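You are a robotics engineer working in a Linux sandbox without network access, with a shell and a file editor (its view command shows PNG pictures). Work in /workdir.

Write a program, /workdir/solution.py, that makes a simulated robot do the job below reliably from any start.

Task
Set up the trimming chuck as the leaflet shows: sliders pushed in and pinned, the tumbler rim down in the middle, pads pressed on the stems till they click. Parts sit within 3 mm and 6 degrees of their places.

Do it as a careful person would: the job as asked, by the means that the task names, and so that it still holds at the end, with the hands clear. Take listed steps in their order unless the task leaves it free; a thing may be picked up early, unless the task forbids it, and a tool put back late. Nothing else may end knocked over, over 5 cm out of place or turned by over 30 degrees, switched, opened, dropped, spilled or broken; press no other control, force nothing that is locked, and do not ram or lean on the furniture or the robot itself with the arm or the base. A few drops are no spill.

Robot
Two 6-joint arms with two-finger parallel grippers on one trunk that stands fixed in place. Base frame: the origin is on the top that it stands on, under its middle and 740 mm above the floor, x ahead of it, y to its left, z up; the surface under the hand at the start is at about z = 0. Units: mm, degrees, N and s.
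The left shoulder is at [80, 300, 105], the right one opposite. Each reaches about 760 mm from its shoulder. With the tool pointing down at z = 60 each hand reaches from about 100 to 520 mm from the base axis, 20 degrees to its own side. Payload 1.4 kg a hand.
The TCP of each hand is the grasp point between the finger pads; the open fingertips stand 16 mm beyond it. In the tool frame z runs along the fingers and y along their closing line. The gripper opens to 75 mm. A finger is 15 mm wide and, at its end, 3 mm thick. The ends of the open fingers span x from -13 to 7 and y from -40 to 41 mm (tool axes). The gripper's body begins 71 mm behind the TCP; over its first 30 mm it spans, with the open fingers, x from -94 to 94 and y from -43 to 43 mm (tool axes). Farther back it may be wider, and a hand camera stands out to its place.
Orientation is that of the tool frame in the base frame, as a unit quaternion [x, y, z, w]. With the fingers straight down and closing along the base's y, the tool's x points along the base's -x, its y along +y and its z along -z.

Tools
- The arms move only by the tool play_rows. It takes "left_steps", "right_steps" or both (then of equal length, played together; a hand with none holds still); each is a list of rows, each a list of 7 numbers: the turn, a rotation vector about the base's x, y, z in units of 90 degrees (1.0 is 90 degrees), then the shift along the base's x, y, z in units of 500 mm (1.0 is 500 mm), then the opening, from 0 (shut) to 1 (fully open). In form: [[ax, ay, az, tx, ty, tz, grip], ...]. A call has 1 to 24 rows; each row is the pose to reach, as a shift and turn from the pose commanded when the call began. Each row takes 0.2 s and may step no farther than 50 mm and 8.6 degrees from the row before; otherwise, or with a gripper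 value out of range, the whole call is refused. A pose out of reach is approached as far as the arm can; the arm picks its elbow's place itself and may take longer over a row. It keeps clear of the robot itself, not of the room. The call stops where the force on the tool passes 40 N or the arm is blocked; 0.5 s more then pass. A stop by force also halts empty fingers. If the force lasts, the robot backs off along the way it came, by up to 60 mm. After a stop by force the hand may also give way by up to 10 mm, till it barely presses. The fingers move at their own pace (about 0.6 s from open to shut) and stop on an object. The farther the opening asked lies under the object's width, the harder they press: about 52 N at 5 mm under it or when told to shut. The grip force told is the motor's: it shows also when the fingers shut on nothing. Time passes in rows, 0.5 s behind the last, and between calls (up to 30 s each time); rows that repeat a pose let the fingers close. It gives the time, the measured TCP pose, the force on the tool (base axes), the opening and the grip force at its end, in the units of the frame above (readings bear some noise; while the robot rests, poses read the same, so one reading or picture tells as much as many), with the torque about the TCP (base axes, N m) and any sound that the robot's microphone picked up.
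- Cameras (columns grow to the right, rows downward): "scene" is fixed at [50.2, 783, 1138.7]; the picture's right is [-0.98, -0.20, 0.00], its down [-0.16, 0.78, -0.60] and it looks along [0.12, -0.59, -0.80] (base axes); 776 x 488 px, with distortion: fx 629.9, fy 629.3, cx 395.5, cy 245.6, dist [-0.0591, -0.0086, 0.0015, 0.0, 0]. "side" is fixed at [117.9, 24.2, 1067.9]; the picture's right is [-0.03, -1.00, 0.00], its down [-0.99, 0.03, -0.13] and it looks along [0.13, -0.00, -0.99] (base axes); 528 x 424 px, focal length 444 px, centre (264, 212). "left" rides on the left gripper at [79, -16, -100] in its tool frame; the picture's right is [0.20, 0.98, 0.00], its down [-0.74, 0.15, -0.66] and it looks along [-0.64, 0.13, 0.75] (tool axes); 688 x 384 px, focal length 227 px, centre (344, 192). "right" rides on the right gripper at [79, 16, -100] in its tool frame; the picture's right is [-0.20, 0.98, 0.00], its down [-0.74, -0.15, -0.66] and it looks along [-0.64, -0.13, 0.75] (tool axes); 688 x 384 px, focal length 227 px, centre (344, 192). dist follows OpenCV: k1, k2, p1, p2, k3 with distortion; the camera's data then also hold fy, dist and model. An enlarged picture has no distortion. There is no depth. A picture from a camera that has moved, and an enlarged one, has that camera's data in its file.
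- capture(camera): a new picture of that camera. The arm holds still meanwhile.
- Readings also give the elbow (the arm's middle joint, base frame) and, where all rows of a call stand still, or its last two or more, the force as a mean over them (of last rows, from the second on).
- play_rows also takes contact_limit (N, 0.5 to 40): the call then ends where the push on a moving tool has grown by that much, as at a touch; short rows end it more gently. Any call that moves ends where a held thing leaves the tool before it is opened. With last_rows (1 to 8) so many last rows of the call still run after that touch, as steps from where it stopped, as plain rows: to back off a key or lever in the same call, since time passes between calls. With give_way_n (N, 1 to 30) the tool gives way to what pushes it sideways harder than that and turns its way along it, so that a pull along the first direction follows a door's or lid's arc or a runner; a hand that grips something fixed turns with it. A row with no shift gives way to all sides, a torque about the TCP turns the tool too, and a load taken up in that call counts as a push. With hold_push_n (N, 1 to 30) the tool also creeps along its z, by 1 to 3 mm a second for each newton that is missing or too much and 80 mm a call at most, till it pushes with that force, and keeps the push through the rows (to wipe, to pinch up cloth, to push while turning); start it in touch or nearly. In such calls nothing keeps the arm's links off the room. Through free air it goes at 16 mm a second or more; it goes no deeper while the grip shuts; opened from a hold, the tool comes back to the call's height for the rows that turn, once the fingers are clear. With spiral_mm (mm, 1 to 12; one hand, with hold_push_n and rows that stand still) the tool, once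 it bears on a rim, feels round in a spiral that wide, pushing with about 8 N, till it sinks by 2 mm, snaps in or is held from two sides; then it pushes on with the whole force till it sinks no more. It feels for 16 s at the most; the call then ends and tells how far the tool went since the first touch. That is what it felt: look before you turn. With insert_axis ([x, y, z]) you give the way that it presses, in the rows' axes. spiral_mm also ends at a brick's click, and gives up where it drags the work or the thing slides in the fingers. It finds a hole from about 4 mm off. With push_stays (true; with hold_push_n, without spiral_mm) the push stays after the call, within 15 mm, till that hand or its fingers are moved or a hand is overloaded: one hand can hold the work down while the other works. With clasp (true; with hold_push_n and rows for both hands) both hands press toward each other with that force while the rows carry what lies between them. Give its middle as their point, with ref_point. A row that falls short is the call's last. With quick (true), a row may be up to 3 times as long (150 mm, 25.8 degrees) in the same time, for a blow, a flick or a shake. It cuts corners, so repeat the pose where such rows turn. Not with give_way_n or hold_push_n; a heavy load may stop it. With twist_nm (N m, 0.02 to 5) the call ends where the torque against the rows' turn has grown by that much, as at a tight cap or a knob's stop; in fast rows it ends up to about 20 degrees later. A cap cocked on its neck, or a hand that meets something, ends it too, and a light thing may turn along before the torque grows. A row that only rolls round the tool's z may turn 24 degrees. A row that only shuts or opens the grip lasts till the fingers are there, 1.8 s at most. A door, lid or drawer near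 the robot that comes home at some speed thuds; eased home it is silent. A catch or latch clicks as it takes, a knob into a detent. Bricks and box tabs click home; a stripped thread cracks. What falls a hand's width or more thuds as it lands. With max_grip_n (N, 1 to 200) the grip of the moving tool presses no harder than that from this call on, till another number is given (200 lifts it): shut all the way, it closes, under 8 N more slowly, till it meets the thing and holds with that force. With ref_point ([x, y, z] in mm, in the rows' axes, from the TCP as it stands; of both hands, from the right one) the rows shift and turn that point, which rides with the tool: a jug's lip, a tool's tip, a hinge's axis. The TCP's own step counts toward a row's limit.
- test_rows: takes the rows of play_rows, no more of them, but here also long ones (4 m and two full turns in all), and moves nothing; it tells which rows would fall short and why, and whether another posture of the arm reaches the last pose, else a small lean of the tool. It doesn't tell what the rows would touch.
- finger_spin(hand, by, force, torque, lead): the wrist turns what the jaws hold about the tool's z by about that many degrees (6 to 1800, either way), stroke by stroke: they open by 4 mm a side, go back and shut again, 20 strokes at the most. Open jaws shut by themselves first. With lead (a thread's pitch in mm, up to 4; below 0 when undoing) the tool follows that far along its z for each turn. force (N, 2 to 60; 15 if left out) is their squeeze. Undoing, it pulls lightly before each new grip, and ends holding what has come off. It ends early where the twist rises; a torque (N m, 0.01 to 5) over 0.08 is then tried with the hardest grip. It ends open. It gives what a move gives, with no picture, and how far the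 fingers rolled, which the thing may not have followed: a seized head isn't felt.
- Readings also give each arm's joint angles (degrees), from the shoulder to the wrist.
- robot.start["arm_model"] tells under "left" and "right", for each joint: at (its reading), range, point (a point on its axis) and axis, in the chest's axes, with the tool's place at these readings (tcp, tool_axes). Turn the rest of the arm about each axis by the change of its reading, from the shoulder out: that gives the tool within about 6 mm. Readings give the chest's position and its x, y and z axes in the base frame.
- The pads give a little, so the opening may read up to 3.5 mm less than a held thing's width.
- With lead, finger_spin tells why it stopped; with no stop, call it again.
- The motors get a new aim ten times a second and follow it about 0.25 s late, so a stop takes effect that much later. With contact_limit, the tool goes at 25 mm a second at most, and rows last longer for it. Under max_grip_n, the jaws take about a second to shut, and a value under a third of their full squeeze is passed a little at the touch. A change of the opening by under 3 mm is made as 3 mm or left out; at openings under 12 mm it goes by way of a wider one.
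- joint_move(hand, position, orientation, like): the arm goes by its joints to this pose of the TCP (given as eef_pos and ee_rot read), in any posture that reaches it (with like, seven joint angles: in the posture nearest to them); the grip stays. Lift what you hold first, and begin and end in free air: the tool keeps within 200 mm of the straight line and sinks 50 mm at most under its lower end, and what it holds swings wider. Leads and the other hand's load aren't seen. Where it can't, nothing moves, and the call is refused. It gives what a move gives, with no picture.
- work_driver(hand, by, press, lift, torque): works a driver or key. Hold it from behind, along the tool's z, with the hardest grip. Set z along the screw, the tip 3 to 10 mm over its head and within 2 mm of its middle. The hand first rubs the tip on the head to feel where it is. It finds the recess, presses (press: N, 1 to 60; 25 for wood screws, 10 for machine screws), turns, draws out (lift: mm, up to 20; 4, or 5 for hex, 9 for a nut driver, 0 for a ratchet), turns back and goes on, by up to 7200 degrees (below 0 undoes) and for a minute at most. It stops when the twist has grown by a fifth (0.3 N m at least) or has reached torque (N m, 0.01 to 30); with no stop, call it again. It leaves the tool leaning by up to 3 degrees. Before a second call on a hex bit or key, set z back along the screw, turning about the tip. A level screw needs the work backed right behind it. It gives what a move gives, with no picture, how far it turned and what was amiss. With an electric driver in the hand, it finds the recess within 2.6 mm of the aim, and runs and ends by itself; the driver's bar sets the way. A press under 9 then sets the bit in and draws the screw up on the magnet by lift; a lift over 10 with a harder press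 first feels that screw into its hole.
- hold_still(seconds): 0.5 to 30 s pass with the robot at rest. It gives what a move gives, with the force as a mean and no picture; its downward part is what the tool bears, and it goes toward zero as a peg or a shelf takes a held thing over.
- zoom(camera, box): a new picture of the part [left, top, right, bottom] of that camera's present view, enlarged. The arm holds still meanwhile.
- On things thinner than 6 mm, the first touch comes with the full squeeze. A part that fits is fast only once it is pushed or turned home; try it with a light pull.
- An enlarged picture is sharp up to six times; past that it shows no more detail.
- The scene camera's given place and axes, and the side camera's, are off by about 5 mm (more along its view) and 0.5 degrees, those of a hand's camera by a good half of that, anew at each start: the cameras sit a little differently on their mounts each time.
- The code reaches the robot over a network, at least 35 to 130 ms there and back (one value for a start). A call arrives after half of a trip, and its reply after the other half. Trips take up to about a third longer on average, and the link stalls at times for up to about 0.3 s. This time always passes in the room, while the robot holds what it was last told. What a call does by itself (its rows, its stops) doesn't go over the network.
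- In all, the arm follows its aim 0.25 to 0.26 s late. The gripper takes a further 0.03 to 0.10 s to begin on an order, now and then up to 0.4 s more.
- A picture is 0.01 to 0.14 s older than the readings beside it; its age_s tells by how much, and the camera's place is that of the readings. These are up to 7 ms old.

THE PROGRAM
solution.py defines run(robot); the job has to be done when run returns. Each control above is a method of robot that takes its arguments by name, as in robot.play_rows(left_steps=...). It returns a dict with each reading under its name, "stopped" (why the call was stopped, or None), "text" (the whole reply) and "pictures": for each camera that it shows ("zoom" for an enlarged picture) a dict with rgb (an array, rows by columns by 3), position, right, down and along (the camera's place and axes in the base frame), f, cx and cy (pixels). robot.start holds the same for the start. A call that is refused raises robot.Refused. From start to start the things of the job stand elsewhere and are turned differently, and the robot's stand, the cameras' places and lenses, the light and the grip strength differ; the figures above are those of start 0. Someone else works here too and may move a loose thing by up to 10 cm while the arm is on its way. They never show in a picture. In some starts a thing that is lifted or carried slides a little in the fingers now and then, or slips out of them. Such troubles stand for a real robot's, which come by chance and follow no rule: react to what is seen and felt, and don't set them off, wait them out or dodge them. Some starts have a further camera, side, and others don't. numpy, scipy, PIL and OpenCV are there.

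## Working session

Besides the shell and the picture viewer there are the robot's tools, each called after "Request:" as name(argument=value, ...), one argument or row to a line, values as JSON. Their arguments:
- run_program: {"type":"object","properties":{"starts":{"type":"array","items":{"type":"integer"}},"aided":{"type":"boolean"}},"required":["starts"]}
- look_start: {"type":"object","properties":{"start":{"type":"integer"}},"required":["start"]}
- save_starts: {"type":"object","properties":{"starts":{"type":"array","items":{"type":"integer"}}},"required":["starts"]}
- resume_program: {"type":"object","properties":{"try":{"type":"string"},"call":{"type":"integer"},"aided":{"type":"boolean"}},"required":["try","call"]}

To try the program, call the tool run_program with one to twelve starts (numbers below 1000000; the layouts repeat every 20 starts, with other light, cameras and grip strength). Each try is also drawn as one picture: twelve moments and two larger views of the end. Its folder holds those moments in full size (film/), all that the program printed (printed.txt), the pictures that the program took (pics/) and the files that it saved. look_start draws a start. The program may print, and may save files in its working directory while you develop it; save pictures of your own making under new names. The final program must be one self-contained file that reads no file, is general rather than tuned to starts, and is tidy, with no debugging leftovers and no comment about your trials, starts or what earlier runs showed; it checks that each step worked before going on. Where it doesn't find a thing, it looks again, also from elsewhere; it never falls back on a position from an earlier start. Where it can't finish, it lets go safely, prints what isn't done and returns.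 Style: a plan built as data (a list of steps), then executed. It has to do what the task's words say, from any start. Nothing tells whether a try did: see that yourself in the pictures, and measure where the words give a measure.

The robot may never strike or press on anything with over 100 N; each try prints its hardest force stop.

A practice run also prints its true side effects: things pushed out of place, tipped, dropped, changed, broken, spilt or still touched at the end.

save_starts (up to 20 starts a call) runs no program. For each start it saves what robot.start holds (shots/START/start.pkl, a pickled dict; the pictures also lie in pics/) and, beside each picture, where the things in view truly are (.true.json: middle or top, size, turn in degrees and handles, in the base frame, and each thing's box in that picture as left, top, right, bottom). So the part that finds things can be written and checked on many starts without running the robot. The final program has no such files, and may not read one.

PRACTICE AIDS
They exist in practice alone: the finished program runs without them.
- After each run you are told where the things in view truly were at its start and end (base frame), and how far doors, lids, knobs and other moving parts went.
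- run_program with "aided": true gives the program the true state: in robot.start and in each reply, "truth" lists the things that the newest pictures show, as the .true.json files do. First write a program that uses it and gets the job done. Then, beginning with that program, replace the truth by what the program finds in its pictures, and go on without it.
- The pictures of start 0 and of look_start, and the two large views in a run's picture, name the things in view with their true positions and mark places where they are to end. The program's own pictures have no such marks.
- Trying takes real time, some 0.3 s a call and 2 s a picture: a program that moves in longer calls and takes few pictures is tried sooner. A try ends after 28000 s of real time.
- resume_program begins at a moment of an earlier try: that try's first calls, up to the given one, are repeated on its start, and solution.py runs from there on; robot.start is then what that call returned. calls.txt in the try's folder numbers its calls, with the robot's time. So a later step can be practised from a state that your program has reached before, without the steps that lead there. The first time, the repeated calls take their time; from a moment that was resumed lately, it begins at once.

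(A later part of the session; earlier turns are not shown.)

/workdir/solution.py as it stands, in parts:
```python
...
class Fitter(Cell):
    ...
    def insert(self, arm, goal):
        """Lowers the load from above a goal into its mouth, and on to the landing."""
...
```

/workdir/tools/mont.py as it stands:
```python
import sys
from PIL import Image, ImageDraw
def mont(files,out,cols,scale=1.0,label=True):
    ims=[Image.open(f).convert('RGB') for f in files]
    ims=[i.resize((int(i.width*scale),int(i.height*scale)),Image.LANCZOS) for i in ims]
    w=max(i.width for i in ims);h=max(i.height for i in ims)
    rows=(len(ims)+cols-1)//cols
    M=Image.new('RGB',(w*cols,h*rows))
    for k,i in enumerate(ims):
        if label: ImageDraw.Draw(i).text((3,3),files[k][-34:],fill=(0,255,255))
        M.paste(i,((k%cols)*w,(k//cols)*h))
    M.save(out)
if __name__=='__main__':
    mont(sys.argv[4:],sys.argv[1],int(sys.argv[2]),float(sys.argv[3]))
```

Request:
run_program(
  starts=[1120,1144,1166,1187,1215,1236],
)

```text
start 1120: the program ran to its end; ended at 601 s after 419 calls; force stops 0; side effects: none; picture: runs/054_start1120/film.png
truly, at the start (base frame, mm): jaw slider middle [448.0, 225.0, 26.0], turned 0.0 degrees; locking pin middle [445.0, 315.0, 30.0], turned -90.0 degrees; jaw stem middle [445.0, -125.0, 42.0], turned -90.0 degrees; jaw slider middle [373.0, 228.0, 26.0], turned 76.0 degrees; locking pin middle [390.0, 315.0, 30.0], turned -90.0 degrees; jaw stem middle [395.0, -125.0, 42.0], turned -90.0 degrees; jaw slider middle [301.0, 224.0, 26.0], turned 36.0 degrees; locking pin middle [335.0, 315.0, 30.0], turned -90.0 degrees; jaw stem middle [345.0, -125.0, 42.0], turned -90.0 degrees; upturned tumbler middle [170.0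, -149.0, 43.0], turned 125.0 degrees; jaw pad middle [475.0, -270.0, 17.0], turned 10.0 degrees; jaw pad middle [442.0, -187.0, 22.0], turned 79.0 degrees; jaw pad middle [257.0, -178.0, 22.0], turned -103.0 degrees; chuck plate middle [355.0, 50.0, 28.0], turned -90.0 degrees; chuck board middle [355.0, 50.0, 14.0], turned -90.0 degrees; chuck leaflet middle [629.0, 72.0, 133.0], turned -85.0 degrees
truly, at the end (base frame, mm): jaw slider middle [414.0, 50.0, 50.0], turned 0.0 degrees; locking pin middle [429.0, 50.0, 46.0], turned -91.0 degrees; jaw stem middle [396.0, 49.0, 74.0], turned -75.0 degrees; jaw slider middle [325.0, 101.0, 50.0], turned 120.0 degrees; locking pin middle [318.0, 114.0, 46.0], turned -151.0 degrees; jaw stem middle [334.0, 85.0, 74.0], turned -59.0 degrees; jaw slider middle [325.0, -1.0, 50.0], turned -120.0 degrees; locking pin middle [318.0, -14.0, 46.0], turned 158.0 degrees; jaw stem middle [334.0, 15.0, 74.0], turned -76.0 degrees; upturned tumbler middle [355.0, 51.0, 71.0], turned 139.0 degrees; jaw pad middle [396.0, 49.0, 102.0], turned 102.0 degrees; jaw pad middle [334.0, 15.0, 102.0], turned 126.0 degrees; jaw pad middle [334.0, 85.0, 102.0], turned -77.0 degrees; orange t-shirt middle [364.0, 632.0, 32.0], its own corners (two of the hem, then the upper outer ends) [[359.0, 711.0, 1.0], [369.0, 639.0, 1.0], [266.0, 582.0, 1.0], [441.0, 687.0, 1.0]], the middle of its top edge [342.0, 548.0, 5.0], 21% lying open; chuck plate middle [355.0, 50.0, 28.0], turned -90.0 degrees; chuck board middle [355.0, 50.0, 14.0], turned -90.0 degrees
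The chuck is set up.

start 1144: the program ran to its end; ended at 634 s after 422 calls; force stops 0; side effects: none; picture: runs/054_start1144/film.png
truly, at the start (base frame, mm): jaw slider middle [453.0, 232.0, 26.0], turned 111.0 degrees; locking pin middle [445.0, 315.0, 30.0], turned -90.0 degrees; jaw stem middle [445.0, -125.0, 42.0], turned -90.0 degrees; jaw slider middle [368.0, 262.0, 26.0], turned 76.0 degrees; locking pin middle [390.0, 315.0, 30.0], turned -90.0 degrees; jaw stem middle [395.0, -125.0, 42.0], turned -90.0 degrees; jaw slider middle [219.0, 242.0, 26.0], turned 126.0 degrees; locking pin middle [335.0, 315.0, 30.0], turned -90.0 degrees; jaw stem middle [345.0, -125.0, 42.0], turned -90.0 degrees; upturned tumbler middle [182.0, -137.0, 43.0], turned 89.0 degrees; jaw pad middle [450.0, -205.0, 22.0], turned 90.0 degrees; jaw pad middle [493.0, -271.0, 17.0], turned -155.0 degrees; jaw pad middle [310.0, -236.0, 22.0], turned 14.0 degrees; chuck plate middle [355.0, 50.0, 28.0], turned -90.0 degrees; chuck leaflet middle [638.0, 164.0, 133.0], turned -91.0 degrees; chuck board middle [355.0, 50.0, 14.0], turned -90.0 degrees
truly, at the end (base frame, mm): jaw slider middle [325.0, -1.0, 50.0], turned -120.0 degrees; locking pin middle [318.0, 114.0, 46.0], turned -150.0 degrees; jaw stem middle [334.0, 85.0, 74.0], turned -61.0 degrees; jaw slider middle [414.0, 50.0, 50.0], turned 0.0 degrees; locking pin middle [429.0, 50.0, 46.0], turned -105.0 degrees; jaw stem middle [395.0, 49.0, 74.0], turned -76.0 degrees; jaw slider middle [325.0, 101.0, 50.0], turned 120.0 degrees; locking pin middle [317.0, -14.0, 46.0], turned 166.0 degrees; jaw stem middle [334.0, 14.0, 74.0], turned -75.0 degrees; upturned tumbler middle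 [355.0, 51.0, 71.0], turned 104.0 degrees; jaw pad middle [334.0, 85.0, 102.0], turned -177.0 degrees; jaw pad middle [395.0, 49.0, 102.0], turned -61.0 degrees; jaw pad middle [334.0, 14.0, 102.0], turned 58.0 degrees; orange t-shirt middle [364.0, 632.0, 32.0], its own corners (two of the hem, then the upper outer ends) [[359.0, 711.0, 1.0], [369.0, 639.0, 1.0], [266.0, 582.0, 1.0], [441.0, 687.0, 1.0]], the middle of its top edge [342.0, 548.0, 5.0], 21% lying open; chuck plate middle [355.0, 50.0, 28.0], turned -90.0 degrees; chuck board middle [355.0, 50.0, 14.0], turned -90.0 degrees
The chuck is set up.

start 1166: the program ran to its end; ended at 716 s after 492 calls; force stops 0; side effects: none; picture: runs/054_start1166/film.png
truly, at the start (base frame, mm): jaw slider middle [454.0, 239.0, 26.0], turned -27.0 degrees; locking pin middle [445.0, 315.0, 30.0], turned -90.0 degrees; jaw stem middle [445.0, -125.0, 42.0], turned -90.0 degrees; jaw slider middle [342.0, 224.0, 26.0], turned 115.0 degrees; locking pin middle [390.0, 315.0, 30.0], turned -90.0 degrees; jaw stem middle [395.0, -125.0, 42.0], turned -90.0 degrees; jaw slider middle [181.0, 213.0, 14.0], turned 177.0 degrees; locking pin middle [335.0, 315.0, 30.0], turned -90.0 degrees; jaw stem middle [345.0, -125.0, 42.0], turned -90.0 degrees; upturned tumbler middle [237.0, -114.0, 55.0], turned 5.0 degrees; jaw pad middle [506.0, -244.0, 17.0], turned -80.0 degrees; jaw pad middle [445.0, -269.0, 17.0], turned 132.0 degrees; jaw pad middle [196.0, -194.0, 17.0], turned 91.0 degrees; chuck plate middle [355.0, 50.0, 28.0], turned -90.0 degrees; chuck board middle [355.0, 50.0, 14.0], turned -90.0 degrees; chuck leaflet middle [618.0, 74.0, 133.0], turned -89.0 degrees
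truly, at the end (base frame, mm): jaw slider middle [414.0, 50.0, 50.0], turned 1.0 degrees; locking pin middle [318.0, 114.0, 46.0], turned -131.0 degrees; jaw stem middle [334.0, 85.0, 74.0], turned -60.0 degrees; jaw slider middle [326.0, 101.0, 50.0], turned 120.0 degrees; locking pin middle [429.0, 50.0, 46.0], turned -90.0 degrees; jaw stem middle [396.0, 49.0, 74.0], turned -76.0 degrees; jaw slider middle [326.0, -1.0, 50.0], turned -120.0 degrees; locking pin middle [318.0, -14.0, 46.0], turned 150.0 degrees; jaw stem middle [335.0, 15.0, 74.0], turned -75.0 degrees; upturned tumbler middle [355.0, 51.0, 71.0], turned 51.0 degrees; jaw pad middle [396.0, 49.0, 102.0], turned -78.0 degrees; jaw pad middle [335.0, 15.0, 102.0], turned -116.0 degrees; jaw pad middle [334.0, 85.0, 102.0], turned -117.0 degrees; orange t-shirt middle [364.0, 632.0, 32.0], its own corners (two of the hem, then the upper outer ends) [[359.0, 711.0, 1.0], [369.0, 639.0, 1.0], [266.0, 582.0, 1.0], [441.0, 687.0, 1.0]], the middle of its top edge [342.0, 548.0, 5.0], 21% lying open; chuck plate middle [355.0, 50.0, 28.0], turned -90.0 degrees; chuck board middle [355.0, 50.0, 14.0], turned -90.0 degrees
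Trouble with 'pin slider 3': the pin didn't go in
Trouble with 'press pad 3 on till it clicks': the left arm was stopped: out of reach
The chuck is set up.

start 1187: the program ran to its end; ended at 677 s after 447 calls; force stops 0; side effects: none; picture: runs/054_start1187/film.png
truly, at the start (base frame, mm): jaw slider middle [448.0, 225.0, 26.0], turned 0.0 degrees; locking pin middle [445.0, 315.0, 30.0], turned -90.0 degrees; jaw stem middle [445.0, -125.0, 42.0], turned -90.0 degrees; jaw slider middle [360.0, 225.0, 26.0], turned 0.0 degrees; locking pin middle [390.0, 315.0, 30.0], turned -90.0 degrees; jaw stem middle [395.0, -125.0, 42.0], turned -90.0 degrees; jaw slider middle [272.0, 211.0, 26.0], turned 92.0 degrees; locking pin middle [335.0, 315.0, 30.0], turned -90.0 degrees; jaw stem middle [345.0, -125.0, 42.0], turned -90.0 degrees; upturned tumbler middle [130.0, -140.0, 24.0], turned 78.0 degrees; jaw pad middle [473.0, -253.0, 22.0], turned 84.0 degrees; jaw pad middle [407.0, -280.0, 17.0], turned 177.0 degrees; jaw pad middle [285.0, -181.0, 22.0], turned -7.0 degrees; chuck plate middle [355.0, 50.0, 28.0], turned -90.0 degrees; chuck board middle [355.0, 50.0, 14.0], turned -90.0 degrees; chuck leaflet middle [627.0, 61.0, 133.0], turned -85.0 degrees
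truly, at the end (base frame, mm): jaw slider middle [414.0, 50.0, 50.0], turned 0.0 degrees; locking pin middle [318.0, 114.0, 46.0], turned -147.0 degrees; jaw stem middle [396.0, 50.0, 74.0], turned -76.0 degrees; jaw slider middle [326.0, -1.0, 50.0], turned -120.0 degrees; locking pin middle [429.0, 50.0, 46.0], turned -87.0 degrees; jaw stem middle [335.0, 85.0, 74.0], turned -60.0 degrees; jaw slider middle [325.0, 101.0, 50.0], turned 120.0 degrees; locking pin middle [319.0, -14.0, 46.0], turned 142.0 degrees; jaw stem middle [335.0, 15.0, 74.0], turned -76.0 degrees; upturned tumbler middle [354.0, 50.0, 71.0], turned -176.0 degrees; jaw pad middle [396.0, 50.0, 102.0], turned 104.0 degrees; jaw pad middle [335.0, 15.0, 102.0], turned -79.0 degrees; jaw pad middle [335.0, 85.0, 102.0], turned 12.0 degrees; orange t-shirt middle [364.0, 632.0, 32.0], its own corners (two of the hem, then the upper outer ends) [[359.0, 711.0, 1.0], [369.0, 639.0, 1.0], [266.0, 582.0, 1.0], [441.0, 687.0, 1.0]], the middle of its top edge [342.0, 548.0, 5.0], 21% lying open; chuck plate middle [355.0, 50.0, 28.0], turned -90.0 degrees; chuck board middle [355.0, 50.0, 14.0], turned -90.0 degrees
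The chuck is set up.

start 1215: the program ran to its end; ended at 602 s after 425 calls; force stops 0; side effects: none; picture: runs/054_start1215/film.png
truly, at the start (base frame, mm): jaw slider middle [490.0, 204.0, 26.0], turned -5.0 degrees; locking pin middle [445.0, 265.0, 30.0], turned -90.0 degrees; jaw stem middle [445.0, -175.0, 42.0], turned -90.0 degrees; jaw slider middle [363.0, 204.0, 26.0], turned -105.0 degrees; locking pin middle [390.0, 265.0, 30.0], turned -90.0 degrees; jaw stem middle [395.0, -175.0, 42.0], turned -90.0 degrees; jaw slider middle [296.0, 173.0, 26.0], turned 16.0 degrees; locking pin middle [335.0, 265.0, 30.0], turned -90.0 degrees; jaw stem middle [345.0, -175.0, 42.0], turned -90.0 degrees; upturned tumbler middle [167.0, -172.0, 43.0], turned -133.0 degrees; jaw pad middle [450.0, -255.0, 22.0], turned 90.0 degrees; jaw pad middle [473.0, -306.0, 22.0], turned 174.0 degrees; jaw pad middle [314.0, -263.0, 22.0], turned 128.0 degrees; orange t-shirt middle [364.0, 582.0, 32.0], its own corners (two of the hem, then the upper outer ends) [[359.0, 661.0, 1.0], [369.0, 589.0, 1.0], [266.0, 532.0, 1.0], [441.0, 637.0, 1.0]], the middle of its top edge [342.0, 498.0, 5.0], 21% lying open; chuck plate middle [355.0, 0.0, 28.0], turned -90.0 degrees; chuck board middle [355.0, 0.0, 14.0], turned -90.0 degrees
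truly, at the end (base frame, mm): jaw slider middle [414.0, 0.0, 50.0], turned -1.0 degrees; locking pin middle [318.0, 64.0, 46.0], turned -147.0 degrees; jaw stem middle [396.0, 0.0, 74.0], turned -59.0 degrees; jaw slider middle [325.0, 51.0, 50.0], turned 120.0 degrees; locking pin middle [429.0, 0.0, 46.0], turned -88.0 degrees; jaw stem middle [334.0, 36.0, 74.0], turned -59.0 degrees; jaw slider middle [325.0, -51.0, 50.0], turned -120.0 degrees; locking pin middle [318.0, -64.0, 46.0], turned 150.0 degrees; jaw stem middle [334.0, -35.0, 74.0], turned -75.0 degrees; upturned tumbler middle [355.0, 0.0, 71.0], turned -95.0 degrees; jaw pad middle [396.0, 0.0, 102.0], turned 105.0 degrees; jaw pad middle [334.0, 36.0, 102.0], turned -93.0 degrees; jaw pad middle [334.0, -35.0, 102.0], turned 175.0 degrees; orange t-shirt middle [364.0, 582.0, 32.0], its own corners (two of the hem, then the upper outer ends) [[359.0, 661.0, 1.0], [369.0, 589.0, 1.0], [266.0, 532.0, 1.0], [441.0, 637.0, 1.0]], the middle of its top edge [342.0, 498.0, 5.0], 21% lying open; chuck plate middle [355.0, 0.0, 28.0], turned -90.0 degrees; chuck board middle [355.0, 0.0, 14.0], turned -90.0 degrees
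The chuck is set up.

start 1236: the program ran to its end; ended at 672 s after 467 calls; force stops 0; side effects: none; picture: runs/054_start1236/film.png
truly, at the start (base frame, mm): jaw slider middle [460.0, 256.0, 26.0], turned -118.0 degrees; locking pin middle [445.0, 315.0, 30.0], turned -90.0 degrees; jaw stem middle [445.0, -125.0, 42.0], turned -90.0 degrees; jaw slider middle [360.0, 225.0, 26.0], turned 0.0 degrees; locking pin middle [390.0, 315.0, 30.0], turned -90.0 degrees; jaw stem middle [395.0, -125.0, 42.0], turned -90.0 degrees; jaw slider middle [182.0, 193.0, 14.0], turned -50.0 degrees; locking pin middle [335.0, 315.0, 30.0], turned -90.0 degrees; jaw stem middle [345.0, -125.0, 42.0], turned -90.0 degrees; upturned tumbler middle [131.0, -154.0, 24.0], turned 89.0 degrees; jaw pad middle [515.0, -173.0, 17.0], turned -93.0 degrees; jaw pad middle [484.0, -250.0, 22.0], turned 155.0 degrees; jaw pad middle [320.0, -229.0, 22.0], turned -168.0 degrees; chuck plate middle [355.0, 50.0, 28.0], turned -90.0 degrees; chuck board middle [355.0, 50.0, 14.0], turned -90.0 degrees; chuck leaflet middle [631.0, 129.0, 133.0], turned -88.0 degrees
truly, at the end (base frame, mm): jaw slider middle [325.0, 101.0, 50.0], turned 120.0 degrees; locking pin middle [318.0, 114.0, 46.0], turned -151.0 degrees; jaw stem middle [395.0, 49.0, 74.0], turned -75.0 degrees; jaw slider middle [325.0, -1.0, 50.0], turned -120.0 degrees; locking pin middle [429.0, 50.0, 46.0], turned -98.0 degrees; jaw stem middle [334.0, 85.0, 74.0], turned -59.0 degrees; jaw slider middle [414.0, 50.0, 50.0], turned 0.0 degrees; locking pin middle [318.0, -14.0, 46.0], turned 150.0 degrees; jaw stem middle [334.0, 14.0, 74.0], turned -75.0 degrees; upturned tumbler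 middle [354.0, 50.0, 71.0], turned 151.0 degrees; jaw pad middle [334.0, 85.0, 102.0], turned -83.0 degrees; jaw pad middle [334.0, 14.0, 102.0], turned -147.0 degrees; jaw pad middle [395.0, 49.0, 102.0], turned -154.0 degrees; orange t-shirt middle [364.0, 632.0, 32.0], its own corners (two of the hem, then the upper outer ends) [[359.0, 711.0, 1.0], [369.0, 639.0, 1.0], [266.0, 582.0, 1.0], [441.0, 687.0, 1.0]], the middle of its top edge [342.0, 548.0, 5.0], 21% lying open; chuck plate middle [355.0, 50.0, 28.0], turned -90.0 degrees; chuck board middle [355.0, 50.0, 14.0], turned -90.0 degrees
Trouble with 'set the tumbler rim down in the middle': no free way for the left arm
The chuck is set up.
```

```bash
cd /workdir && cmp solution.py final_053.py && for d in runs/053_* runs/054_*; do cmp -s solution.py $d/solution.py && echo -n "same "; done; echo; grep -n -E "DBG|LOG|checkpoint|restore|open\(|pickle|truth" solution.py; grep -n "^import\|^from" solution.py
python3 - <<'EOF'
import glob,sys
sys.path.insert(0,'/workdir/tools')
from mont import mont
fs=[sorted(glob.glob(d+'/pics/*zoom*.png'),key=lambda f:int(f.split('/')[-1].split('_')[0]))[-1] for d in sorted(glob.glob('/workdir/runs/053_*')+glob.glob('/workdir/runs/054_*'))]
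mont(fs,'/workdir/v/end054.png',4,0.48)
EOF
```

```text
same same same same same same same same same same same same 
7:import copy
8:import functools
9:import itertools
10:import math
12:import cv2
13:import numpy as np
14:from scipy.spatial import ConvexHull
15:from scipy.spatial.transform import Rotation
```

View /workdir/v/end054.png

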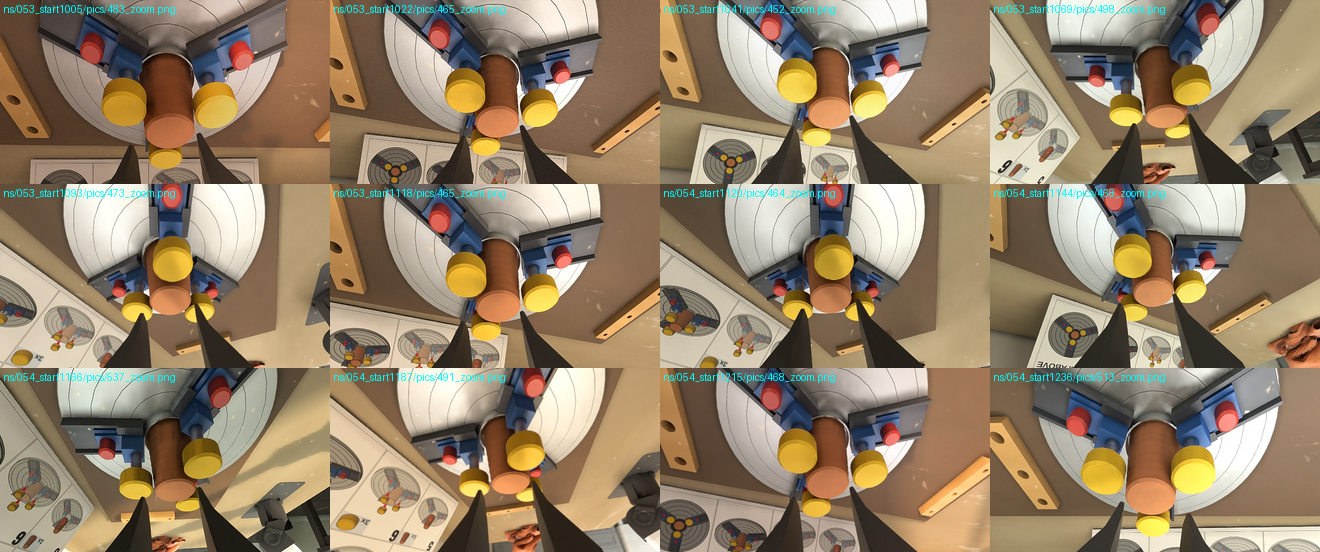

